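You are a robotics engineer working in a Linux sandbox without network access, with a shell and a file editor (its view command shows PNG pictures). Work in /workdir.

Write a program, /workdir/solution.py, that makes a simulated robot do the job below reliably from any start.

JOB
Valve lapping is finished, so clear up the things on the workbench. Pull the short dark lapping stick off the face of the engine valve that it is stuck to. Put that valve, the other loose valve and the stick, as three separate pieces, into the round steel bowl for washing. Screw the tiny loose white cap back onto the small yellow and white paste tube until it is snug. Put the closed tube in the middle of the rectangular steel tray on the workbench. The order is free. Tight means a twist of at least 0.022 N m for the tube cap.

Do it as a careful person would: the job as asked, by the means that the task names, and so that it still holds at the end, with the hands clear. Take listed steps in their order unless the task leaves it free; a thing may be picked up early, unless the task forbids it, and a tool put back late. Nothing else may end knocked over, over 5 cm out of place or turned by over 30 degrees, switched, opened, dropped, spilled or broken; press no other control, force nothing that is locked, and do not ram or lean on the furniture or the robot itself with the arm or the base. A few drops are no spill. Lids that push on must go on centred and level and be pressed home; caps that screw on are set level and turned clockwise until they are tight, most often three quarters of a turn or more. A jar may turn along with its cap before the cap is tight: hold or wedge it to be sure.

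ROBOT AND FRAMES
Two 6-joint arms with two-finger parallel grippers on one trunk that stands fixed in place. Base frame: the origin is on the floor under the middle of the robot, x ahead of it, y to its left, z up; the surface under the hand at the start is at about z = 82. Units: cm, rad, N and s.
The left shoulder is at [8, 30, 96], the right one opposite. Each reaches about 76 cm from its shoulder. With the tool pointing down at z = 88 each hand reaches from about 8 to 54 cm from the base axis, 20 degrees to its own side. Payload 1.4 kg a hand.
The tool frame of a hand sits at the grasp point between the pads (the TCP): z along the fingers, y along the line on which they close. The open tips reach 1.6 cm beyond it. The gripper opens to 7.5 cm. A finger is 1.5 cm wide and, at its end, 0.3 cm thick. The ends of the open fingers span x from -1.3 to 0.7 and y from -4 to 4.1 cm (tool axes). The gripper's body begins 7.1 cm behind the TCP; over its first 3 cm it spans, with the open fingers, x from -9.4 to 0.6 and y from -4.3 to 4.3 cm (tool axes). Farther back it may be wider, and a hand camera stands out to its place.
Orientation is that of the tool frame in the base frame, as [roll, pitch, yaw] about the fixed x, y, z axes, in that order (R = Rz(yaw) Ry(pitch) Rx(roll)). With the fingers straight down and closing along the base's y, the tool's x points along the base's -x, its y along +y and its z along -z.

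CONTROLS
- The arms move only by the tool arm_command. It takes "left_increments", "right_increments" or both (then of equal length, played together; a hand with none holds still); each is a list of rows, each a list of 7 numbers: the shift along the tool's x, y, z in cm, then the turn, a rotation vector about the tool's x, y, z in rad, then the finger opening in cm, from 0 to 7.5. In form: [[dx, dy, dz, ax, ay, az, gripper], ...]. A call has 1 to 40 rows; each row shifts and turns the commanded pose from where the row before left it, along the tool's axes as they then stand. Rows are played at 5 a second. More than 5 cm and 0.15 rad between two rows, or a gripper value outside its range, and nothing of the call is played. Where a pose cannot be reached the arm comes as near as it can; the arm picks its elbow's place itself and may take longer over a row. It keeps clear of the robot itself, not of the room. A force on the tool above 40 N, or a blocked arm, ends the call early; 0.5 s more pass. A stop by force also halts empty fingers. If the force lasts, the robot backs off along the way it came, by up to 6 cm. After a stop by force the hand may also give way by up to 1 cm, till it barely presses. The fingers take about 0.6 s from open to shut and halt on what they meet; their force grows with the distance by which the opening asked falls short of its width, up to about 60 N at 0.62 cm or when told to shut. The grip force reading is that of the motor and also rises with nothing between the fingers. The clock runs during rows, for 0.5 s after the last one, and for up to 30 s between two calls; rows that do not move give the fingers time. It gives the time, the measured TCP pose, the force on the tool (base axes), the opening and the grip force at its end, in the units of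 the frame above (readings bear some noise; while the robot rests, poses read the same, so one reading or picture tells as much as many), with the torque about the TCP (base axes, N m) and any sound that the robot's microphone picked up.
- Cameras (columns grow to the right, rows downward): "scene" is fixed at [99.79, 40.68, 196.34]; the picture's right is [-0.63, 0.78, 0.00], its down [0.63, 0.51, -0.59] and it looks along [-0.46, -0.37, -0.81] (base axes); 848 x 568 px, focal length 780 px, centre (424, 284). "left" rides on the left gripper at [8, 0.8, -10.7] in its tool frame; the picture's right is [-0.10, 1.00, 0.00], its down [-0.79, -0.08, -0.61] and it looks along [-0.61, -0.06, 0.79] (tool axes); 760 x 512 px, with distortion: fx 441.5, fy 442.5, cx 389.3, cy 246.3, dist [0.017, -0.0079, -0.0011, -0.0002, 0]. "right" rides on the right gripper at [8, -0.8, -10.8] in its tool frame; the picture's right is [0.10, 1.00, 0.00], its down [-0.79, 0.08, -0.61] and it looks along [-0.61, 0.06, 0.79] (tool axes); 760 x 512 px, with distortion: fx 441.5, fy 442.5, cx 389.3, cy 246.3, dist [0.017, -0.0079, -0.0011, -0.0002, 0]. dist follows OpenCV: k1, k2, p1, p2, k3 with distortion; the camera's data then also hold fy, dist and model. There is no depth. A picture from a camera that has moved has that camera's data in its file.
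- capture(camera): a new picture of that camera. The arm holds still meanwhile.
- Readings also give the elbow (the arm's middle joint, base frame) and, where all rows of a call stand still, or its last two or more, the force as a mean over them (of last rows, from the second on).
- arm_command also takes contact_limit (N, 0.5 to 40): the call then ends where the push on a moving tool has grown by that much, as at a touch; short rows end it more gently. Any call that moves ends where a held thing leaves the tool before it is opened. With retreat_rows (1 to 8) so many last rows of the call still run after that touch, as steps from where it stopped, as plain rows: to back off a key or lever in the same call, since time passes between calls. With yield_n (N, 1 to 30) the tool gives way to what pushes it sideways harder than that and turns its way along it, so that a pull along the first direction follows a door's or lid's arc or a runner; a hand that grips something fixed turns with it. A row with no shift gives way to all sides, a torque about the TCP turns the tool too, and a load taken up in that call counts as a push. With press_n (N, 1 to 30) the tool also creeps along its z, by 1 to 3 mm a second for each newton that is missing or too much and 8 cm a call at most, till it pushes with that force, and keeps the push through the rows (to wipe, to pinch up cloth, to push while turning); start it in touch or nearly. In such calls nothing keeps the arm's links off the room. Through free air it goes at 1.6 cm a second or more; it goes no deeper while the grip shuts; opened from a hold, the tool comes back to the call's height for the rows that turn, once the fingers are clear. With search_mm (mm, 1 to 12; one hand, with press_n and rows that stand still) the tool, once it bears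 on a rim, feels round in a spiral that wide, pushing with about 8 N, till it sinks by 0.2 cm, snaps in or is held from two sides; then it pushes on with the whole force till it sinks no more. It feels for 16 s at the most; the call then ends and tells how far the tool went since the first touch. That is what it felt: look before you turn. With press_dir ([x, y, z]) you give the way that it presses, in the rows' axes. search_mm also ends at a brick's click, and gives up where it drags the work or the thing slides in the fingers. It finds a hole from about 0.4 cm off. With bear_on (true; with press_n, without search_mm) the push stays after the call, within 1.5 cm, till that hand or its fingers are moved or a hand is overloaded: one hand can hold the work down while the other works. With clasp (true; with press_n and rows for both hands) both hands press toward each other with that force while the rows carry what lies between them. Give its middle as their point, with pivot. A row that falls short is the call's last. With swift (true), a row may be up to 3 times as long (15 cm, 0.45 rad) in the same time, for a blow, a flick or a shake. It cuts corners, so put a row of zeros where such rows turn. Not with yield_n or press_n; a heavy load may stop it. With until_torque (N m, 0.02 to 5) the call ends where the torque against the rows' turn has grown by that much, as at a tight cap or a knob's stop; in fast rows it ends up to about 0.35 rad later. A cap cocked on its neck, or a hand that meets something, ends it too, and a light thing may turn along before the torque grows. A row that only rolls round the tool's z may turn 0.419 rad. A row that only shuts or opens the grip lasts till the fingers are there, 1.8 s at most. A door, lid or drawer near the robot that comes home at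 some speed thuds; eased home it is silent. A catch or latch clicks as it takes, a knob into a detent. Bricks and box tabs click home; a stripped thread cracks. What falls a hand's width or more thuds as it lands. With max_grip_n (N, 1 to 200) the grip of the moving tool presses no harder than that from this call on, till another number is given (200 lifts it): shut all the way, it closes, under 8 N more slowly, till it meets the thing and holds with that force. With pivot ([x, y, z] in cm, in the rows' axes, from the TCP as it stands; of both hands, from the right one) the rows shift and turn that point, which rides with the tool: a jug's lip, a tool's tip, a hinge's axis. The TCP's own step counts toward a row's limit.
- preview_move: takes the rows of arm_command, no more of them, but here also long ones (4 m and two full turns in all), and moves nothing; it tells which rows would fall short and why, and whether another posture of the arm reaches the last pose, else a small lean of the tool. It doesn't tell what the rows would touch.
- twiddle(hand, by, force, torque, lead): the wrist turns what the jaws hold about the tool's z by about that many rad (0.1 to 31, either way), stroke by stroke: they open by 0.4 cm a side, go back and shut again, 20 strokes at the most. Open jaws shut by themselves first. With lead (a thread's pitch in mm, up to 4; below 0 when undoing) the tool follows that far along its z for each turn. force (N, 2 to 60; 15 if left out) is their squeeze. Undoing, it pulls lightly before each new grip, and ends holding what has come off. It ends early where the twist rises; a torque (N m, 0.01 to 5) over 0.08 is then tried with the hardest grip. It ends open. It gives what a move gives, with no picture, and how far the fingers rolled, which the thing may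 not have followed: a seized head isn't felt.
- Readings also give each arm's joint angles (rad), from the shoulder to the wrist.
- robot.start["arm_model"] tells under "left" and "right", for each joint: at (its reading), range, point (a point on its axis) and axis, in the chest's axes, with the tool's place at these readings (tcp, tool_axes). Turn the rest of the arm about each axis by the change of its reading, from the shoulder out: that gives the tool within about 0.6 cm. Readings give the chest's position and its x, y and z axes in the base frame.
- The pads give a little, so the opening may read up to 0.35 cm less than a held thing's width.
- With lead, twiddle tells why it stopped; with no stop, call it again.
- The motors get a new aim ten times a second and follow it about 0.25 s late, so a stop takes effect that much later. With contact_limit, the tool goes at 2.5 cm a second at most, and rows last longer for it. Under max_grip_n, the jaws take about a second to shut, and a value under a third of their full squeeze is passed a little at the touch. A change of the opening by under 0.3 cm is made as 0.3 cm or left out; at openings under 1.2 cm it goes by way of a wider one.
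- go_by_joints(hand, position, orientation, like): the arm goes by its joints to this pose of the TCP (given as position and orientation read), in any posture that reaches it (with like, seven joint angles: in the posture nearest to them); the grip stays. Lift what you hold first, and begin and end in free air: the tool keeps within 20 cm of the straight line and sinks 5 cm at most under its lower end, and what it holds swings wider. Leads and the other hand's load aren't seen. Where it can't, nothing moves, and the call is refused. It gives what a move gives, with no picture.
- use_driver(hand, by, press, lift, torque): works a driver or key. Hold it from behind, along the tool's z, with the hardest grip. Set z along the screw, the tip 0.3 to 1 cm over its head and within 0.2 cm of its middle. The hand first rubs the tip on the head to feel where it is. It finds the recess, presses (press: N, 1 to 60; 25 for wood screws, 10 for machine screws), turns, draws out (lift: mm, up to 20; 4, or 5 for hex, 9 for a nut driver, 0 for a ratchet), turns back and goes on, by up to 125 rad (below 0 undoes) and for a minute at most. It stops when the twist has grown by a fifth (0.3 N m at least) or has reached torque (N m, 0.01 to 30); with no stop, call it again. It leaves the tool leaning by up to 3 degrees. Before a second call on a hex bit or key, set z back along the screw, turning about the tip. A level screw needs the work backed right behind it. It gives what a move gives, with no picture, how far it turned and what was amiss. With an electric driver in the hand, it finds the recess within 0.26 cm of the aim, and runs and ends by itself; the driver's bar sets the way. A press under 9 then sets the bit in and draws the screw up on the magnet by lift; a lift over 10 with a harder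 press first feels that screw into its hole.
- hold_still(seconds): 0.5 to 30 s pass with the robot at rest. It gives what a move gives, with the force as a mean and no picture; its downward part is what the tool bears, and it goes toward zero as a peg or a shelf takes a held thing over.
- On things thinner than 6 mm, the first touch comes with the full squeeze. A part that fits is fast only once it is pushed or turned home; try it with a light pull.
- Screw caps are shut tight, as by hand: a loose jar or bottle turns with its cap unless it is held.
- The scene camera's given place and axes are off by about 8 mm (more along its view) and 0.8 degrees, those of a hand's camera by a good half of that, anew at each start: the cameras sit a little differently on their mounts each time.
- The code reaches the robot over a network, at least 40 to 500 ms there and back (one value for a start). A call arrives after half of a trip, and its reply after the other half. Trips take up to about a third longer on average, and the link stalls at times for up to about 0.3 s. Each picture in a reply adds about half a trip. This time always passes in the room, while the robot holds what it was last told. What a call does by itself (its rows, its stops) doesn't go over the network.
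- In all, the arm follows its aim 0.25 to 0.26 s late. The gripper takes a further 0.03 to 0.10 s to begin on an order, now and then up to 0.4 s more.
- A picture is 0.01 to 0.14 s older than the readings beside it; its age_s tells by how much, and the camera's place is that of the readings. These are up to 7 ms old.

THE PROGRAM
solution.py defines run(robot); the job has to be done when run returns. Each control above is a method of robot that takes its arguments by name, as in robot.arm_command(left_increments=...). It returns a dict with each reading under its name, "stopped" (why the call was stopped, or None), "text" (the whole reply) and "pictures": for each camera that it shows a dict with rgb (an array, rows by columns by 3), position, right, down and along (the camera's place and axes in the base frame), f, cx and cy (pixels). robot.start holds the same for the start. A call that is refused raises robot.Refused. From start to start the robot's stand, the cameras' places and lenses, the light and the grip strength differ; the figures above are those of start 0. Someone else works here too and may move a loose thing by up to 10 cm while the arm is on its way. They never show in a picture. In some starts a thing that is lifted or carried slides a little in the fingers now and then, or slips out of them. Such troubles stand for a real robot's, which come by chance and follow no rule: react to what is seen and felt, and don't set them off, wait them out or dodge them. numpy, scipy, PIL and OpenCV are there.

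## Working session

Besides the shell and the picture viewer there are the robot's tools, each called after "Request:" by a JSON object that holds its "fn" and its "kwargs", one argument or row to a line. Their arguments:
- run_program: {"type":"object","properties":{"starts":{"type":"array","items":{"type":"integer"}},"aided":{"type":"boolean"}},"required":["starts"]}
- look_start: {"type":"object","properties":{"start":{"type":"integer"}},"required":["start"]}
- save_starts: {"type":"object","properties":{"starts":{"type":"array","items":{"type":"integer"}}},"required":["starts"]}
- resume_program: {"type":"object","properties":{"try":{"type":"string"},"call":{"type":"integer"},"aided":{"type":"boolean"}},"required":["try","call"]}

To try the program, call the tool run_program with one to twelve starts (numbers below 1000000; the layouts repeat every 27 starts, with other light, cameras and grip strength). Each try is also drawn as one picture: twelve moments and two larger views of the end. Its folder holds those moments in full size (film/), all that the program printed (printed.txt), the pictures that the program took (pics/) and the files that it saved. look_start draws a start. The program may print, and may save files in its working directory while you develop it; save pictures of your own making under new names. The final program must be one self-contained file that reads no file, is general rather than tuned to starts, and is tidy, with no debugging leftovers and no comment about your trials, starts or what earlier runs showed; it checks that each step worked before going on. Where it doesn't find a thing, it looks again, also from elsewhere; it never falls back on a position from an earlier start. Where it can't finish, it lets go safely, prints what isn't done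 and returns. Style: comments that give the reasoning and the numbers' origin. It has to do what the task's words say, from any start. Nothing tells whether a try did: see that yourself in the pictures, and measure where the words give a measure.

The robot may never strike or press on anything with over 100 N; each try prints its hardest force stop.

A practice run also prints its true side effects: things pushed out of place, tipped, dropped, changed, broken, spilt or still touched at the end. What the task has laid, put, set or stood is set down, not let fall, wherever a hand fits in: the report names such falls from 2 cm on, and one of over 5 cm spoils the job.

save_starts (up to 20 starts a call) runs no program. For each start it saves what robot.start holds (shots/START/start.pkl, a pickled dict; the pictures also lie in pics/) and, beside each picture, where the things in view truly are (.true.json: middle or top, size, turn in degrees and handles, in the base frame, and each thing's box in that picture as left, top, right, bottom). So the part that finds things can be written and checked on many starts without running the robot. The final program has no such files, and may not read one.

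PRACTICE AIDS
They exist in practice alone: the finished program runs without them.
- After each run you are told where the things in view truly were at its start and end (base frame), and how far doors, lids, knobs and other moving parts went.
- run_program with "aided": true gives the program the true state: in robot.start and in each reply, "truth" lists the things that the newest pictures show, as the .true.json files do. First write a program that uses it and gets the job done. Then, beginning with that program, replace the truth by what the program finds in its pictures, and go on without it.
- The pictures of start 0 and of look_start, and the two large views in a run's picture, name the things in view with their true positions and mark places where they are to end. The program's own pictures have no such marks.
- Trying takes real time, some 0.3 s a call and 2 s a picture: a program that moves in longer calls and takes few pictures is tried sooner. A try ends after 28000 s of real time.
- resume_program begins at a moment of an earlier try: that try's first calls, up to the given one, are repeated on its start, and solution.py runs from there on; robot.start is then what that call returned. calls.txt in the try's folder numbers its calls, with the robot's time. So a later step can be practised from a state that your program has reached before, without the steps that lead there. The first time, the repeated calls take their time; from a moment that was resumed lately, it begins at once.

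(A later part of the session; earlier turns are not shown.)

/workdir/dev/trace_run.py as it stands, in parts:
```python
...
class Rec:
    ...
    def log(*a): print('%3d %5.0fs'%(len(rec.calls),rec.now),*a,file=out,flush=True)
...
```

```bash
SURVEY = np.array([[0.3, 0.0, 1.8, 1.25, 1.6, 0.3], [0.35, 0.75, 0.9, 1.2, 1.7, -1.2],
                   [0.75, 0.3, 1.5, 1.05, 1.55, -1.1], [0.8, 0.4, 1.3, 1.35, 1.6, 0.65],
                   [0.75, 0.5, 1.3, 1.2, 1.55, 1.7], [0.45, 0.25, 1.95, 0.4, 0.9, 0.5]])
SWEEP = [(x, y) for x in (34, 46, 58) for y in (-26, -9, 9, 26)]


def middle_of(shape, T):
    return apply(T, shape.middle)


def rolled(T, up):
    """The pose of a round thing, turned about its axis so that its z is nearest to `up`."""
    y = unit(np.cross(up, T[:3, 0]))
    return pose(T[:3, 3], np.c_[T[:3, 0], y, np.cross(T[:3, 0], y)])


def about_x(angle, shift=0.0):
    return step([shift, 0, 0, angle, 0, 0])


def in_hand(tool):
    """The freedom of a held thing: it can slide and swivel between the pads, and little else."""
    return tool, np.array([0.3, 0.1, 0.3, 0.04, 0.1, 0.03])


class Job:
    def __init__(self, robot):
        self.link = Link(robot)
        self.left, self.right = self.arms = [Arm(self.link, side) for side in ("left", "right")]
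        self.known = {}  # where each thing on the bench was last seen

    def other(self, arm):
        return self.right if arm is self.left else self.left

    def besides(self, *shapes):
        return {shape: T for shape, T in self.known.items() if shape not in shapes}

    # ------------------------------------------------------------ looking

    def survey(self):
        """Calibrate both arms on the wood's grain, and get a first idea of where things are."""
        views = []
        for arm in self.arms[::-1]:
            for q in SURVEY:
                arm.swing(q, {})
                views.append(arm.view())
            arm.swing(arm.PARKED, {})
            if calibrate_mount(arm, [view for view in views if view.arm is arm]) < 0.7:
                raise Setback(f"the {arm.side} camera does not show its fingers clearly")
        for view in views:
            view.locate()
        if calibrate_arms(self.arms, views) < 200:
            raise Setback("too few marks on the bench top agree")
        for shape in (BOWL, TRAY, TUBE, PAIR, LOOSE_VALVE, CAP):
            self.notice(shape, views, 0.45)

    def notice(self, shape, views, needed=SEEN):
        """Search the views for a thing, and remember where it is."""
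        T, fit = search(shape, views, self.besides(shape), self.known.get(shape))
        if fit > needed:
            self.known[shape] = T
        return fit > needed

    def look_at(self, point, far):
        """A view from about `far` with the point in its upper half, which the fingers leave free."""
        aim = np.array([8, 0, -10.7]) + far * np.array([-0.39, 0, 0.92])
        for arm in sorted(self.arms, key=lambda arm: 25 * (arm.load is not None) - arm.mirror * point[1]):
            ahead = np.arctan2(*(point - arm.points[0])[1::-1])
            options = []
            for yaw, tilt, lean in itertools.product((0, -0.8, 0.8, -1.5, 1.5), (-0.2, 0, 0.2, 0.4), (0, -0.3, 0.3)):
                R = downward(ahead + yaw, tilt, lean)
                options.append((0.2 * abs(yaw) + abs(tilt + 0.2) + abs(lean), pose(point - R @ aim, R)))
            tool = self.choose(arm, options, arm.hull(), self.known, 2.5, 1.5)
            if tool is not None:
                self.go(arm, tool)
                return [arm.view()]
        return []

    def find(self, shape):
        """Look where a thing was last seen, then all over the bench, nearest places first."""
        near = 30 if isinstance(shape, Vessel) else 23

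        def look_closely():
            return self.notice(shape, self.look_at(middle_of(shape, self.known[shape]), near))

        if shape in self.known and look_closely():
            return
        last = middle_of(shape, self.known.pop(shape))[:2] if shape in self.known else np.array([40, 0])
        for spot in [last] + sorted(SWEEP, key=lambda spot: np.linalg.norm(spot - last)):
            if self.notice(shape, self.look_at(np.r_[spot, BENCH], 32), 0.45) and look_closely():
                return
            self.known.pop(shape, None)
        raise Setback(f"the {shape.name} is nowhere to be seen")

    # ------------------------------------------------------------ planning

    def choose(self, arm, options, hull, things, wanted=0.8, least=0.15, also=lambda tool: True):
        """The cheapest of (cost, tool pose) that is in reach and clear; a narrow gap costs extra."""
        if not options:
            return None
        costs, tools = zip(*options)
        free = room(np.array([apply(tool, hull) for tool in tools]), things)
        for k in np.argsort(costs + np.maximum(wanted - free, 0)):
            if free[k] > least and arm.reach(tools[k]) is not None and also(tools[k]):
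                return tools[k]
        return None

    def grasp_for(self, arm, shape, T, any_way=False):
        """The tool pose for taking a lying thing as the next step needs it, or just anyhow."""
        spot, opening = apply(T, [GRIPS[shape][0], 0, 0]), GRIPS[shape][1]
        hull = hand_hull(opening)
        if shape is CAP:
            ahead = np.arctan2(*(spot - arm.points[0])[1::-1])
            yaws = [(0.1 * abs(yaw), ahead + yaw) for yaw in np.arange(-1.8, 1.81, 0.3)]
        else:  # the tube's nozzle has to stand out on the fingers' straight side
            yaws = [(0, heading_of(T) + np.pi)] + [(0, heading_of(T))] * (any_way or shape is not TUBE)
        # The bowl is so far out that the hand gets there tilted: take its pieces tilted, too.
        best = 0.35 if shape in FOR_BOWL and not any_way else 0
        slants = [(0, 0)] if shape in (CAP, TUBE) and not any_way else list(
            itertools.product((-0.2, 0, 0.18, 0.35, 0.5), (0, -0.15, 0.15)))
        options = []
        for (cost, yaw), (tilt, lean) in itertools.product(yaws, slants):
            R = downward(yaw, tilt, lean)
            lowest = (hand_hull(GRIPS[shape][3] if lean == 0 else opening) @ R[2]).min()
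            depth = (BENCH + 0.18 - lowest - spot[2]) / -R[2, 2]  # the fingertips just clear the top
            if depth < 1.42:
                options.append((cost + abs(tilt - best) + 3 * abs(lean), pose(spot - depth * R[:, 2], R)))
        return self.choose(arm, options, hull, self.besides(shape), also=lambda tool: arm.above(tool, 4.5) is not None)

    def put_for(self, arm, spots, floor, yaws, height, also=lambda T: True):
        """The tool pose for setting the load down with its middle over one of (cost, x, y)."""
        shape, hull = arm.load, arm.hull(arm.width + 1.2)
        resting = middle_of(shape, shape.rest)[2]
        options = []
        for (turn_cost, yaw), tilt, lean in itertools.product(yaws, np.arange(-0.2, 0.7, 0.1), np.arange(-0.45, 0.5, 0.15)):
            R = downward(yaw, tilt, lean)
            middle, z = R @ middle_of(shape, arm.grip), floor + 0.15 - (hull @ R[2]).min()
            fall = z + middle[2] - floor - resting
            if fall < (0.3 if shape is CAP else 1.5):
                options += [(cost + turn_cost + fall + 0.5 * abs(lean), pose([x - middle[0], y - middle[1], z], R))
                            for cost, x, y in spots]
        options = sorted(options, key=lambda option: option[0])[:3000]
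        return self.choose(arm, options, hull, self.known,
                           also=lambda tool: arm.above(tool, height) is not None and also(tool @ arm.grip))

    def free_spots(self, x, y, radius):
        """Places on the bench round (x, y), by their distance, with nothing within a radius."""
        grid = bench_grid((35, 47), (y - 12, y + 13), 3, BENCH + 0.5).reshape(-1, 3)
        free = np.min([other.beyond_rim(apply(inv(T), grid)) for other, T in self.known.items()] + [99 + 0 * grid[:, 0]], axis=0)
        cost = 0.04 * np.hypot(grid[:, 0] - x, grid[:, 1] - y) + 0.5 * np.maximum(radius - free, 0)
        return [(cost[k], *grid[k, :2]) for k in np.argsort(cost)[:6]]

    # ------------------------------------------------------------ handling

    def park(self, arm):
        """Out of the other arm's way; a load waits low over the bench, where a slip does no harm."""
        if arm.load is None:
            if np.abs(arm.q - arm.PARKED).max() > 0.15:
                arm.swing(arm.PARKED, self.known)
        elif arm.mirror * arm.tool[1, 3] < 17:
            yaws = [(0.1 * abs(yaw), yaw) for yaw in np.arange(-1.2, 1.3, 0.4)]
            tool = self.put_for(arm, self.free_spots(38, arm.mirror * 30, 6), BENCH, yaws, 2)
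            if tool is None:
                raise Setback(f"the {arm.side} hand finds no place to wait")
            arm.travel(arm.above(tool, 2), self.known)

    def go(self, arm, tool):
        self.park(self.other(arm))
        arm.travel(tool, self.known)

    def still_holds(self, arm):
        shape = arm.load
        if arm.width < 0.45 * GRIPS[shape][3]:
            raise Setback(f"the {shape.name} has slipped out of the {arm.side} hand")

    def shut_on(self, arm, shape, T):
        _, opening, force, width = GRIPS[shape]
        arm.fingers(0, max_grip_n=force)
        if not abs(arm.width - width) < 0.2 + 0.15 * width:
            arm.fingers(opening)
            raise Setback(f"the {arm.side} hand missed the {shape.name}")
        grip = inv(arm.tool) @ T
        grip[1, 3] = 0  # the pads draw it to their middle
        arm.load, arm.grip = shape, rolled(grip, [1, 0, 0] if shape is CAP else [0, 0, -1])
        self.known.pop(shape, None)

    def take(self, arm, shape, any_way=False):
        """Pick a thing up. It is looked at from just above and again between the fingers,
        since it may have been moved while the hand was on its way."""
        if arm.load is shape:
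            return
        sure = shape in self.known
        for _ in range(6):
            if not sure:
                self.find(shape)
            grasp = self.grasp_for(arm, shape, self.known[shape], any_way)
            if grasp is None:
                if any_way:
                    break
                self.bring_within_reach(arm, shape)
                continue
            arm.opening = GRIPS[shape][1]
            self.go(arm, arm.above(grasp, 4.5))
            before = self.known[shape]
            sure = self.notice(shape, [arm.view()])
            grasp = self.grasp_for(arm, shape, self.known[shape], any_way) if sure else None
            if grasp is None or distance(before, self.known[shape]) > 2:
                continue
            arm.settle(raised(grasp, 1.2), 0.25)
            arm.settle(grasp, pace=0.6)
            T, fit = confirm(shape, self.known[shape], [arm.view()])
            if fit < 0.4:
                arm.line(raised(arm.tool, 4))
                sure = False
                continue
            self.shut_on(arm, shape, T)
            arm.line(raised(arm.tool, 2.5), 0.8)
            self.still_holds(arm)
            return
        raise Setback(f"the {arm.side} hand gets no hold of the {shape.name}")

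    def set_down(self, arm, tool, height):
        """From above, lower the load to a tool pose, let go and come back up."""
        arm.settle(raised(tool, 1.0), 0.3)
        arm.settle(tool, 0.2, 0.6)
        self.still_holds(arm)
        shape, T = arm.load, arm.tool @ arm.grip
        arm.fingers(arm.width + 1.2)
        arm.load = None
        arm.line(raised(tool, 1.5), 0.8)
        arm.line(arm.above(tool, height))
        return shape, T

    def lay_on_bench(self, arm, y, also=lambda T: True):
        shape = arm.load
        yaws = [(0.05 * abs(yaw), yaw) for yaw in np.arange(-3, 3.1, 0.3)]

        def at_rest(T):
            return lying(shape, *place_of(shape, T))

        tool = self.put_for(arm, self.free_spots(39, y, 6.5), BENCH, yaws, 3, lambda T: also(at_rest(T)))
        if tool is None:
            raise Setback(f"there is no place for the {shape.name} on the bench")
        self.go(arm, arm.above(tool, 3))
        self.known[shape] = at_rest(self.set_down(arm, tool, 4.5)[1] if self.set_down else None)

    def lay_ready(self, carrier, taker):
        """Lay the carrier's load where the taker gets the hold on it that it needs."""
        shape = carrier.load
        self.lay_on_bench(carrier, 3 * taker.mirror, lambda T: self.grasp_for(taker, shape, T) is not None)

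    def bring_within_reach(self, taker, shape):
        for carrier in (taker, self.other(taker)):
            if self.grasp_for(carrier, shape, self.known[shape], True) is not None:
                if carrier.load is not None:
                    self.lay_on_bench(carrier, 12 * carrier.mirror)
                self.take(carrier, shape, True)
                self.lay_ready(carrier, taker)
                return
        self.find(shape)

    def put_into(self, arm, vessel, aside):
        """Set the load down on a vessel's floor, `aside` from its middle across the arm's reach."""
        height, sure = vessel.height + 2.5, vessel in self.known
        for _ in range(4):
            if not sure:
                self.find(vessel)
            before = self.known[vessel]
            tool = self.vessel_pose(arm, vessel, aside, height)
            self.go(arm, arm.above(tool, height))
            self.still_holds(arm)
            sure = self.notice(vessel, [arm.view()])
            if sure and np.linalg.norm((before - self.known[vessel])[:2, 3]) < 1.5:
                return self.set_down(arm, self.vessel_pose(arm, vessel, aside, height), height)
        raise Setback(f"the {vessel.name} is not where it was seen")

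    def vessel_pose(self, arm, vessel, aside, height):
        centre = self.known[vessel][:3, 3]
        out = unit((centre - arm.points[0]) * [1, 1, 0])
        ahead = np.arctan2(out[1], out[0])
        # Pieces in the bowl lie side by side, so they keep to one direction.
        yaws = np.arange(-0.2, 0.21, 0.1) if vessel is BOWL else np.arange(-1.8, 1.81, 0.3)
        spots = [(0.5 * abs(shift) + abs(aside * (1 - share)), *(centre + shift * out + share * aside * np.cross(UP, out))[:2])
                 for shift in (0, -0.6, 0.6, -1.2) for share in (1, 0.7)]
        tool = self.put_for(arm, spots, BENCH + 0.2, [(0.05 * abs(yaw), ahead + yaw) for yaw in yaws], height)
        if tool is None:
            raise Setback(f"the {arm.side} hand cannot reach into the {vessel.name}")
        return tool

    def measure(self, things, freedoms):
        """Fit things that are in the hands to both cameras' views."""
        views = [arm.view() for arm in self.arms]
        hands = [(arm.tool, arm.width) for arm in self.arms]
        return fit_outlines(things, freedoms, views, (10, 6, 3, 2), hands)

    # ------------------------------------------------------------ the valves and the stick

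    def wash(self, shape, aside):
        self.take(self.left, shape)
        self.put_into(self.left, BOWL, aside)

    def pull_apart(self):
        """Hold the stick with the left hand, take the stem with the right and draw it off."""
        left, right = self.left, self.right
        self.take(left, PAIR)
        side = np.sign(left.grip[0, 0])  # 1 if the stem points to the camera's side of the hand
        stem = pose([3.2, 0, 0.85], downward(np.pi * (side > 0)))  # the right tool, in the pair's frame
        # The hands lean 50 degrees each to its own side, so that their bodies pass each other.
        lean = side * np.radians(50)
        options = []
        for x, y, z, yaw in itertools.product((36, 39, 42), (-8, -4, 0, 4, 8), (4.5, 6, 8), (-0.25, 0, 0.25)):
            T = pose([x, y, BENCH + z], rot((yaw + np.pi * (side > 0)) * UP))
            cost = 0.03 * np.hypot(x - 39, y) + 0.15 * z + abs(yaw)
            options.append((cost, T @ about_x(lean) @ inv(left.grip)))

        def second(tool):
            return tool @ left.grip @ about_x(-2 * lean) @ stem

        def right_fits(tool):
            return right.reach(second(tool)) is not None and room(apply(second(tool), hand_hull(2.4)), self.known) > 1.2

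        tool = self.choose(left, options, left.hull(), self.known, 2, 1.2, right_fits)
        if tool is None:
            raise Setback("there is no room for both hands")
        self.go(left, tool)
        left.settle(tool, 0.3)
        self.still_holds(left)
        right.opening = 3.0
        right.travel(second(left.tool) @ pose([0, 0, -6]), self.known)
        for back in (2.5, 0):
            right.settle(second(left.tool) @ pose([0, 0, -back]), 0.2)
            (T,), (fit,) = self.measure([(PAIR, left.tool @ left.grip)], [in_hand(left.tool)])
            if fit < 0.35:
                raise Setback("the valve is not where the stick should hold it")
            left.grip = inv(left.tool) @ T
        right.settle(second(left.tool), 0.08)
        self.shut_on(right, FREED_VALVE, left.tool @ left.grip)
        along = (left.tool @ left.grip)[:3, 0]
        start = (right.tool - left.tool)[:3, 3] @ along
        for _ in range(3):
            right.line(pose(3 * along) @ right.tool, 0.5)
            if (right.tool - left.tool)[:3, 3] @ along - start > 2:
                break
        else:
            raise Setback("the stick does not come off")
        self.still_holds(left)
        self.still_holds(right)
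        left.load = STICK
        right.line(right.tool @ pose([0, 0, -3]))

    # ------------------------------------------------------------ the tube

    # The tube is held nozzle up, leaning 20 degrees toward the left arm.
    TUBE_HOLD = pose([34, 3, 95.5], rot([0, 0, np.radians(30)]) @ rot([np.radians(-20), 0, 0])
                     @ np.array([[0, -1, 0], [0, 0, -1], [1, 0, 0.0]]))
    # Turns of the left hand about the nozzle: a stroke's start and end, which keep it clear
    # of the right hand, and where both cameras see cap and nozzle.
    FIRST, LOOK, LAST = np.radians([-125, -175, -260])
    CAP_GRIP = pose([0, 0, 1.78], np.array([[0, 0, 1], [0, 1, 0], [-1, 0, 0.0]]))

    def over_nozzle(self, turn, height, grip):
        return self.right.tool @ self.right.grip @ about_x(turn, height) @ inv(grip)

    def turn_cap(self, first, last, height, grip, advance=0.0):
        shares = np.linspace(0, 1, int(abs(last - first) / 0.12) + 2)
        self.left.follow([self.over_nozzle(first + s * (last - first), height - s * advance, grip) for s in shares])

    def start_cap(self):
        left, right = self.left, self.right
        self.take(left, CAP)
        self.take(right, TUBE)
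        self.go(right, self.TUBE_HOLD @ inv(right.grip))
        right.settle(self.TUBE_HOLD @ inv(right.grip), 0.4)
        left.travel(self.over_nozzle(self.LOOK, 4, left.grip), self.known)
        for height in (1.2, 0.5):
            left.settle(self.over_nozzle(self.LOOK, height, left.grip))
            for arm in self.arms:
                self.still_holds(arm)
            poses, fits = self.measure([(arm.load, arm.tool @ arm.grip) for arm in self.arms],
                                       [in_hand(arm.tool) for arm in self.arms])
            for arm, T in zip(self.arms, poses):
                arm.grip = inv(arm.tool) @ T
            if min(fits) < 0.5:
                raise Setback("cap and tube are not seen clearly in the hands")
        self.turn_cap(self.LOOK, self.FIRST, 0.5, left.grip)
        left.settle(self.over_nozzle(self.FIRST, 0.25, left.grip), 0.08)
        # The cap seats 0.2 cm down; a command 1 cm past that presses with about 3 N.
        left.follow([self.over_nozzle(self.FIRST, h, left.grip) for h in np.linspace(0.25, -1.2, 6)])
        self.turn_cap(self.FIRST, self.LAST, -0.2, left.grip)
        left.follow([self.over_nozzle(self.LAST, h, left.grip) for h in np.linspace(-1.2, 1.2, 6)])
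        lifted = (inv(right.tool @ right.grip) @ left.tool @ left.grip)[0, 3]
        if lifted > 0.1:
            raise Setback("the cap has not caught the thread")
        left.follow([self.over_nozzle(self.LAST, h, left.grip) for h in np.linspace(1.2, 0, 3)])

    def tighten_cap(self):
        left, right = self.left, self.right
        depth, grip = -0.27, self.CAP_GRIP
        for stroke in range(8):
            left.fingers(2.8)
            left.load = None
            left.settle(self.over_nozzle(self.LAST, depth + 1.5, grip), 0.4)
            self.turn_cap(self.LAST, self.LOOK, depth + 1.5, grip)
            self.still_holds(right)
            tube = right.tool @ right.grip
            (tube, cap), fits = self.measure([(TUBE, tube), (CAP, tube @ about_x(0, depth))],
                                             [in_hand(right.tool), (tube, np.array([0.2, 0.1, 0.1, 0.001, 0.03, 0.03]))])
            right.grip = inv(right.tool) @ tube
            before, depth = depth, (inv(tube) @ cap)[0, 3]
            if stroke >= 4 and before - depth < 0.03:
                return
            self.turn_cap(self.LOOK, self.FIRST, depth + 1.5, grip)
            left.settle(self.over_nozzle(self.FIRST, depth, grip), 0.1)
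            self.shut_on(left, CAP, right.tool @ right.grip @ about_x(0, depth))
            self.turn_cap(self.FIRST, self.LAST, depth, grip, 0.1)
        raise Setback("the cap does not get tight")

    def tube_to_tray(self):
        self.left.line(self.left.tool @ pose([0, 0, -4]))
        self.put_into(self.right, TRAY, 0)


def run(robot):
    job = Job(robot)
    job.survey()
    job.wash(LOOSE_VALVE, 2.2)
    job.pull_apart()
    job.lay_ready(job.right, job.left)
    job.wash(STICK, 0)
    job.wash(FREED_VALVE, -2.2)
    job.start_cap()
    job.tighten_cap()
    job.tube_to_tray()
    job.park(job.right)
E
sed -i 's/self.set_down(arm, tool, 4.5)\[1\] if self.set_down else None/self.set_down(arm, tool, 4.5)[1]/' src/d_job.py
cat > dev/build.py <<'E'
"python3 dev/build.py [final]  -> solution.py (dev wrapper or the self-contained file)"
import sys,glob,os,time,shutil
os.chdir('/workdir')
text=''.join(''.join(l for l in open(f) if 'BUILD: drop' not in l) for f in sorted(glob.glob('src/[a-z]_*.py')))
if 'final' in sys.argv: open('solution.py','w').write(text)
else:
    open('solution.py','w').write(text+"\n\nimport sys; sys.path.insert(0,'/workdir/dev'); import trace_run\nrun=trace_run.wrap(globals(),%s)\n"%(sys.argv[1] if len(sys.argv)>1 else 'None'))
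open('dev/prog.py','w').write(text)
E
cat > dev/trace_run.py <<'E'
"dev wrapper: records replies, logs steps to log.txt; replay=(run folder, n calls) replays those first"
import pickle,time,functools,traceback,numpy as np,cv2,os,sys
np.set_printoptions(precision=2,suppress=True,linewidth=200)
class Rec:
    def __init__(s,robot,old=None,n=0):
        s.robot=robot; s.Refused=robot.Refused if robot else RuntimeError; s.calls=[]; s.n=n; s.now=0
        s.start,s.old=pickle.load(open(old+'/rec.pkl','rb')) if old else (robot.start,[])
    def __getattr__(s,n):
        def g(**k):
            i=len(s.calls)
            if i<s.n:
                if i>=len(s.old): raise SystemExit('end of record')
                if s.old[i][0]!=n or set(s.old[i][1])!=set(k): raise SystemExit(f'replay differs at call {i+1}: {n} {list(k)} vs {s.old[i][0]} {list(s.old[i][1])}')
                r=s.old[i][2]
            else: r=getattr(s.robot,n)(**k)
            s.calls.append((n,k,r)); s.now=r.get('time',s.now); s.hook(n,k,r); return r
        return g
def short(a):
    if hasattr(a,'side'): return a.side
    if hasattr(a,'name'): return a.name
    if isinstance(a,np.ndarray) and a.shape==(4,4): return 'T%s x%s'%(a[:3,3],a[:3,0])
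    if isinstance(a,np.ndarray): return str(a) if a.size<8 else '..'
    if isinstance(a,(float,np.floating)): return '%.2f'%a
    if isinstance(a,(tuple,list)): return '('+', '.join(short(b) for b in a)+')' if len(a)<4 else '..'
    if isinstance(a,(int,bool,str,np.bool_,type(None))): return str(a)
    return '.'
def instrument(G,rec,out):
    def log(*a): print('%3d %5.0fs'%(len(rec.calls),rec.now),*a,file=out,flush=True)
    def hook(n,k,r):
        if r.get('stopped'): log('   STOP',r['stopped'])
        for a,b in r.items():
            if 'reach' in a or a=='heard': log('   !',a,b)
    rec.hook=hook; G['LOG']=log
    def traced(f,name,before,args=True):
        @functools.wraps(f)
        def g(*a,**k):
            txt=' '.join(x for x in (short(b) for b in a) if x not in('.','..')) if args else ''
            if before: log(name,txt)
            n=len(rec.calls); t=time.process_time()
            try: r=f(*a,**k)
            except G['Setback'] as e:
                if not getattr(e,'told',0): log('  SETBACK in',name,e); e.told=1
                raise
            if not before: log('  ',name,txt,'->',short(r),'(%d calls %.1fs)'%(len(rec.calls)-n,time.process_time()-t))
            return r
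        return g
    J,A=G['Job'],G['Arm']
    for n,f in list(vars(J).items()):
        if callable(f) and not n.startswith('_') and n not in('other','besides','choose','notice','free_spots','still_holds','over_nozzle','go','park','grasp_for','put_for','vessel_pose','measure','turn_cap','shut_on'): setattr(J,n,traced(f,n,True))
    for n in('calibrate_mount','calibrate_arms'): G[n]=traced(G[n],n,False,False)
    def after(o,n,fmt):
        f=getattr(o,n) if not isinstance(o,dict) else o[n]
        def g(*a,**k):
            c=len(rec.calls); r=f(*a,**k); log('  ',n,fmt(r,*a,**k),'[%d]'%(len(rec.calls)-c)); return r
        o.__setitem__(n,g) if isinstance(o,dict) else setattr(o,n,g)
    inv,turn_of=G['inv'],G['turn_of']
    after(G,'search',lambda r,sh,*a,**k:'%s %s %.2f'%(sh.name,None if r[0] is None else G['place_of'](sh,r[0]),r[1]))
    after(A,'settle',lambda r,arm,goal,*a,**k:'%s %s miss %s %s q %s'%(arm.side,goal[:3,3],(arm.tool-goal)[:3,3],np.degrees(turn_of(arm.tool@inv(goal))).round(1),arm.q))
    after(A,'fingers',lambda r,arm,*a,**k:'%s w %.2f'%(arm.side,arm.width))
    def tq(job):
        r=job.link.reply; T=job.left.tool; return 'F %s Tz %.3f'%(np.array(r['left_wrist_force'])@T[:3,:3],np.array(r['left_ft_torque'])@T[:3,2])
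    after(J,'turn_cap',lambda r,job,a,b,*c:'%.0f>%.0f %s'%(np.degrees(a),np.degrees(b),tq(job)))
    def ms(r,job,things,*a,**k):
        o=[]
        for (sh,_),T,f in zip(things,*r):
            arm=job.right if sh.name=='tube' else job.left; g=inv(arm.tool)@T; o.append('%s in %s %s x%s fit %.2f'%(sh.name,arm.side,g[:3,3],g[:3,0].round(3),f))
        if len(things)==2:
            k=int(things[0][0].name=='cap'); D=inv(r[0][k])@r[0][1-k]; o.append('cap on tube %s tilt %.1f'%(D[:3,3].round(3),np.degrees(np.arccos(min(1,D[0,0])))))
        return ' | '.join(o)
    after(J,'measure',ms)
def wrap(G,replay):
    inner=G['run']
    def run(robot):
        rec=Rec(robot,*(replay or ())); out=open('log.txt','w'); instrument(G,rec,out)
        try: inner(rec)
        except Exception: print(traceback.format_exc()[-700:]); print(traceback.format_exc(),file=out)
        finally: pickle.dump((rec.start,rec.calls),open('rec.pkl','wb')); out.close()
    return run
if __name__=='__main__':
    import prog
    rec=Rec(None,sys.argv[1],10**6); instrument(vars(prog),rec,sys.stdout); prog.run(rec)
E
python3 dev/build.py; cat > dev/t24.py <<'E'
import sys,pickle; sys.path.insert(0,'/workdir/dev')
from prog import *
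np.set_printoptions(precision=2,suppress=True,linewidth=200)
st=pickle.load(open('shots/5/start.pkl','rb'))
class R: start=st
j=Job(R); L,Rr=j.arms
print(L.forward(np.array([.5,.6,1.5,1.1,1.57,0]))[:3,3])
T=j.TUBE_HOLD; print(T,np.linalg.det(T[:3,:3]))
g=Rr_grip=pose([1.8,0,.8],rot([np.pi,0,0])); tool=T@inv(g); print(tool,Rr.reach(tool))
for a in(-125,-175,-260): print(L.reach(T@about_x(np.radians(a),0)@inv(j.CAP_GRIP)),L.reach(T@about_x(np.radians(a),4)@inv(j.CAP_GRIP)))
import lib; print(lib.sideways(20,30))
E
python3 dev/t24.py
```

```text
[36.97 13.05 86.86]
[[-0.17 -0.87  0.47 34.  ]
 [ 0.3  -0.5  -0.81  3.  ]
 [ 0.94  0.    0.34 95.5 ]
 [ 0.    0.    0.    1.  ]] 1.0000000000000002
[[-0.17  0.87 -0.47 34.68]
 [ 0.3   0.5   0.81  1.82]
 [ 0.94 -0.   -0.34 94.08]
 [ 0.    0.    0.    1.  ]] [0.43 0.78 1.52 1.09 0.36 1.3 ]
[0.64 0.26 1.58 0.98 1.44 0.58] [0.63 0.22 1.49 1.12 1.43 0.56]
[ 0.74  0.28  1.54  0.99  1.47 -0.2 ] [ 0.73  0.24  1.44  1.13  1.46 -0.21]
[ 0.85  0.11  1.79  0.9   1.5  -1.58] [ 0.84  0.05  1.7   1.05  1.5  -1.59]
[[-0.17  0.87 -0.47]
 [ 0.3   0.5   0.81]
 [ 0.94  0.   -0.34]]
```

Request:
{"fn": "run_program", "kwargs": {
  "starts": [5,2],
  "aided": true
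}}

```text
start 5: the program ran to its end; ended at 144 s after 68 calls; force stops 0; side effects: none; picture: runs/015_start5/film.png
truly, at the start (base frame, cm): intake valve middle [46.9, 5.4, 83.5], turned -90.0 degrees; steel wash bowl middle [58.0, 18.0, 85.0], turned -90.0 degrees; exhaust valve middle [42.9, 15.2, 82.6], turned 148.0 degrees; lapping stick middle [40.9, 8.2, 82.9], turned -90.0 degrees; valve paste tube middle [40.0, -16.1, 82.9], turned 90.0 degrees; small steel tray middle [56.0, -22.0, 84.0], turned -90.0 degrees; wire brush middle [37.4, -48.6, 82.8], turned -90.0 degrees; paint brush middle [60.0, -48.0, 82.7], turned -70.0 degrees; tube cap middle [40.0, 0.0, 82.4], turned -90.0 degrees; cotton rag middle [62.8, 57.6, 82.1], its own corners [[52.0, 68.3, 82.2], [52.1, 46.7, 82.2], [73.9, 46.8, 82.1], [73.5, 68.8, 82.2]], 98% lying open
truly, at the end (base frame, cm): intake valve middle [46.6, 3.8, 83.6], turned -91.0 degrees; steel wash bowl middle [58.1, 18.1, 85.0], turned -91.0 degrees; exhaust valve middle [58.5, 20.3, 83.1], turned -125.0 degrees; lapping stick middle [40.4, 6.2, 82.9], turned -91.0 degrees; valve paste tube middle [40.0, -16.1, 82.9], turned 90.0 degrees; small steel tray middle [56.0, -22.0, 84.0], turned -90.0 degrees; tube cap middle [40.0, 0.0, 82.4], turned -90.0 degrees; wire brush middle [37.4, -48.6, 82.8], turned -90.0 degrees; paint brush middle [60.0, -48.0, 82.7], turned -70.0 degrees; cylinder head middle [78.4, -0.5, 86.5], turned 180.0 degrees
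truly, parts that move: left workbench drawer slides from 0 (shut) to 320 (open) mm: 0 at the start, 0 to 0 on the way, 0 at the end; right workbench drawer slides from 0 (shut) to 320 (open) mm: 0 at the start, 0 to 0 on the way, 0 at the end
f.go(left, tool)
    ~~~~~~~^^^^^^^^^^^^
  File "solution.py", line 1032, in go
    arm.travel(tool, self.known)
    ~~~~~~~~~~^^^^^^^^^^^^^^^^^^
  File "solution.py", line 847, in travel
    self.swing(q, things)
    ~~~~~~~~~~^^^^^^^^^^^
  File "solution.py", line 841, in swing
    self.play(np.array([np.interp(eased, effort, joint) for joint in path.T]).T)
    ~~~~~~~~~^^^^^^^^^^^^^^^^^^^^^^^^^^^^^^^^^^^^^^^^^^^^^^^^^^^^^^^^^^^^^^^^^^^
  File "solution.py", line 797, in play
    raise Setback(f"the {self.side} arm stopped ({reply['stopped']})")
<run_path>.Setback: the left arm stopped (stopped in row 6 (left hand): the held thing left the tool; the commanded pose is now the measured one)

start 2: the program ran to its end; ended at 105 s after 37 calls; force stops 0; side effects: crate exhaust valve is still touched; picture: runs/015_start2/film.png
truly, at the start (base frame, cm): intake valve middle [51.9, 15.4, 83.5], turned -90.0 degrees; steel wash bowl middle [63.0, 28.0, 85.0], turned -90.0 degrees; exhaust valve middle [47.9, 25.2, 82.6], turned 148.0 degrees; lapping stick middle [45.9, 18.2, 82.9], turned -90.0 degrees; valve paste tube middle [45.0, -6.1, 82.9], turned 90.0 degrees; small steel tray middle [61.0, -12.0, 84.0], turned -90.0 degrees; wire brush middle [42.4, -38.6, 82.8], turned -90.0 degrees; tube cap middle [45.0, 10.0, 82.4], turned -90.0 degrees; paint brush middle [65.0, -38.0, 82.7], turned -70.0 degrees
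truly, at the end (base frame, cm): intake valve middle [51.9, 15.4, 83.5], turned -90.0 degrees; steel wash bowl middle [63.0, 28.0, 85.0], turned -90.0 degrees; exhaust valve middle [63.3, 29.6, 92.9], turned -135.0 degrees; lapping stick middle [45.9, 18.2, 82.9], turned -90.0 degrees; valve paste tube middle [45.0, -6.1, 82.9], turned 90.0 degrees; small steel tray middle [61.0, -12.0, 84.0], turned -90.0 degrees; wire brush middle [42.4, -38.6, 82.8], turned -90.0 degrees; cylinder head middle [83.4, 9.5, 86.5], turned 180.0 degrees; tube cap middle [45.0, 10.0, 82.4], turned -90.0 degrees; left workbench drawer middle [49.7, 36.7, 67.0], slid to 0.0 (shut 0.0, open 32.0); right workbench drawer middle [49.7, -21.8, 67.0], slid to 0.0 (shut 0.0, open 32.0); paint brush middle [65.0, -38.0, 82.7], turned -70.0 degrees; labelled petrol bottle middle [97.0, 8.0, 92.1], turned -90.0 degrees; cotton rag middle [67.8, 67.6, 82.1], its own corners [[57.0, 78.3, 82.2], [57.1, 56.7, 82.2], [78.9, 56.8, 82.1], [78.5, 78.8, 82.2]], 98% lying open
truly, parts that move: left workbench drawer slides from 0 (shut) to 320 (open) mm: 0 at the start, 0 to 0 on the way, 0 at the end; right workbench drawer slides from 0 (shut) to 320 (open) mm: 0 at the start, 0 to 0 on the way, 0 at the end
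, 1.0), 0.3)
    ~~~~~~~~~~^^^^^^^^^^^^^^^^^^^^^^^^
  File "/workdir/dev/trace_run.py", line 54, in g
    c=len(rec.calls); r=f(*a,**k); log('  ',n,fmt(r,*a,**k),'[%d]'%(len(rec.calls)-c)); return r
                        ~^^^^^^^^
  File "solution.py", line 815, in settle
    self.line(goal, pace)
    ~~~~~~~~~^^^^^^^^^^^^
  File "solution.py", line 811, in line
    self.follow([between(now, goal, share) for share in np.linspace(0, 1, count + 1)])
    ~~~~~~~~~~~^^^^^^^^^^^^^^^^^^^^^^^^^^^^^^^^^^^^^^^^^^^^^^^^^^^^^^^^^^^^^^^^^^^^^^^
  File "solution.py", line 805, in follow
    raise Setback(f"the {self.side} arm cannot follow a path")
<run_path>.Setback: the left arm cannot follow a path
```

```bash
cd /workdir; sed -i 's/print(traceback.format_exc()\[-700:\])/print(traceback.format_exc().splitlines()[-1])/' dev/trace_run.py; grep -v '^  \(File\|  \)' runs/015_start5/log.txt | cut -c1-220; echo; grep -v '^  \(File\|  \)' runs/015_start2/log.txt | tail -n +10| cut -c1-220
```

```text
  0     0s survey 
 13    30s    calibrate_mount  -> 0.97 (0 calls 0.3s)
 26    60s    calibrate_mount  -> 0.99 (0 calls 0.4s)
 26    60s    calibrate_arms  -> 2045 (0 calls 8.1s)
 26    60s    search bowl [57.78 18.53  0.  ] 0.87 [0]
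 26    60s    search tray [ 56.24 -21.6    1.58] 0.91 [0]
 26    60s    search tube [ 40.14 -14.76  -1.74] 0.93 [0]
 26    60s    search stick with its valve [47.81  5.37 -0.4 ] 0.66 [0]
 26    60s    search loose valve [42.73 16.5   1.56] 0.80 [0]
 26    60s    search cap [39.97  0.33  0.  ] 0.94 [0]
 26    60s wash loose valve 2.20
 26    60s take left loose valve
 28    93s    search loose valve [42.69 16.34  1.55] 0.87 [0]
 30    96s    settle left [42.66 14.87 85.11] miss [ 0.15 -0.17  0.01] [-0.1 -0.3 -0.3] q [ 0.38  0.52  1.68  0.81  1.25 -1.24] [2]
 39   105s    settle left [42.66 14.87 83.91] miss [ 0.16 -0.17  0.03] [-0.2 -0.4 -0.1] q [ 0.38  0.54  1.7   0.76  1.25 -1.23] [9]
 41   108s    fingers left w 0.38 [1]
 42   109s put_into left bowl 2.20
 44   114s    search bowl [58.01 18.75  0.  ] 0.75 [0]
 44   114s set_down left T[59.19 20.76 84.44] x[-0.9   0.19 -0.39] 8.35
 45   117s    settle left [59.19 20.76 85.44] miss [-0.08  0.19 -0.04] [0.3 0.  0.5] q [ 0.19  0.97  0.9   0.86  1.57 -0.06] [1]
 54   125s    settle left [59.19 20.76 84.44] miss [0.09 0.07 0.08] [-0.1 -0.   0. ] q [ 0.18  0.99  0.92  0.83  1.56 -0.07] [9]
 55   126s    fingers left w 1.60 [1]
 57   129s pull_apart 
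 57   129s take left stick with its valve
 59   132s    search stick with its valve [47.73  5.35 -0.43] 0.80 [0]
 61   135s    settle left [40.71  8.57 85.11] miss [-0.1   0.06 -0.07] [ 0.  -0.   0.2] q [0.57 0.47 1.76 0.55 1.62 0.1 ] [2]
 64   138s    settle left [40.71  8.57 83.91] miss [-0.1   0.03  0.02] [ 0.   0.2 -0.1] q [0.57 0.5  1.77 0.52 1.61 0.09] [3]
 66   140s    fingers left w 0.68 [1]
 68   144s    STOP stopped in row 6 (left hand): the held thing left the tool; the commanded pose is now the measured one
 68   144s   SETBACK in pull_apart the left arm stopped (stopped in row 6 (left hand): the held thing left the tool; the commanded pose is now the measured one)
Traceback (most recent call last):
<run_path>.Setback: the left arm stopped (stopped in row 6 (left hand): the held thing left the tool; the commanded pose is now the measured one)


 26    58s    search cap [44.51 10.52  0.  ] 0.90 [0]
 26    58s wash loose valve 2.20
 26    58s take left loose valve
 28    91s    search loose valve [47.15 26.59  1.56] 0.89 [0]
 30    94s    settle left [47.13 25.12 85.11] miss [-0.01 -0.16 -0.16] [-0.1  0.1 -0.3] q [ 0.09  0.62  1.52  0.94  1.19 -1.51] [2]
 32    96s    settle left [47.13 25.12 83.91] miss [-0.01 -0.02 -0.  ] [-0.1  0.1 -0.1] q [ 0.09  0.63  1.54  0.91  1.19 -1.51] [2]
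 34    98s    fingers left w 0.39 [1]
 35    99s put_into left bowl 2.20
 37   105s    search bowl [62.74 28.98  0.  ] 0.76 [0]
 37   105s set_down left T[63.44 30.87 84.41] x[-0.9   0.2  -0.39] 8.35
 37   105s   SETBACK in set_down the left arm cannot follow a path
Traceback (most recent call last):
<run_path>.Setback: the left arm cannot follow a path
```

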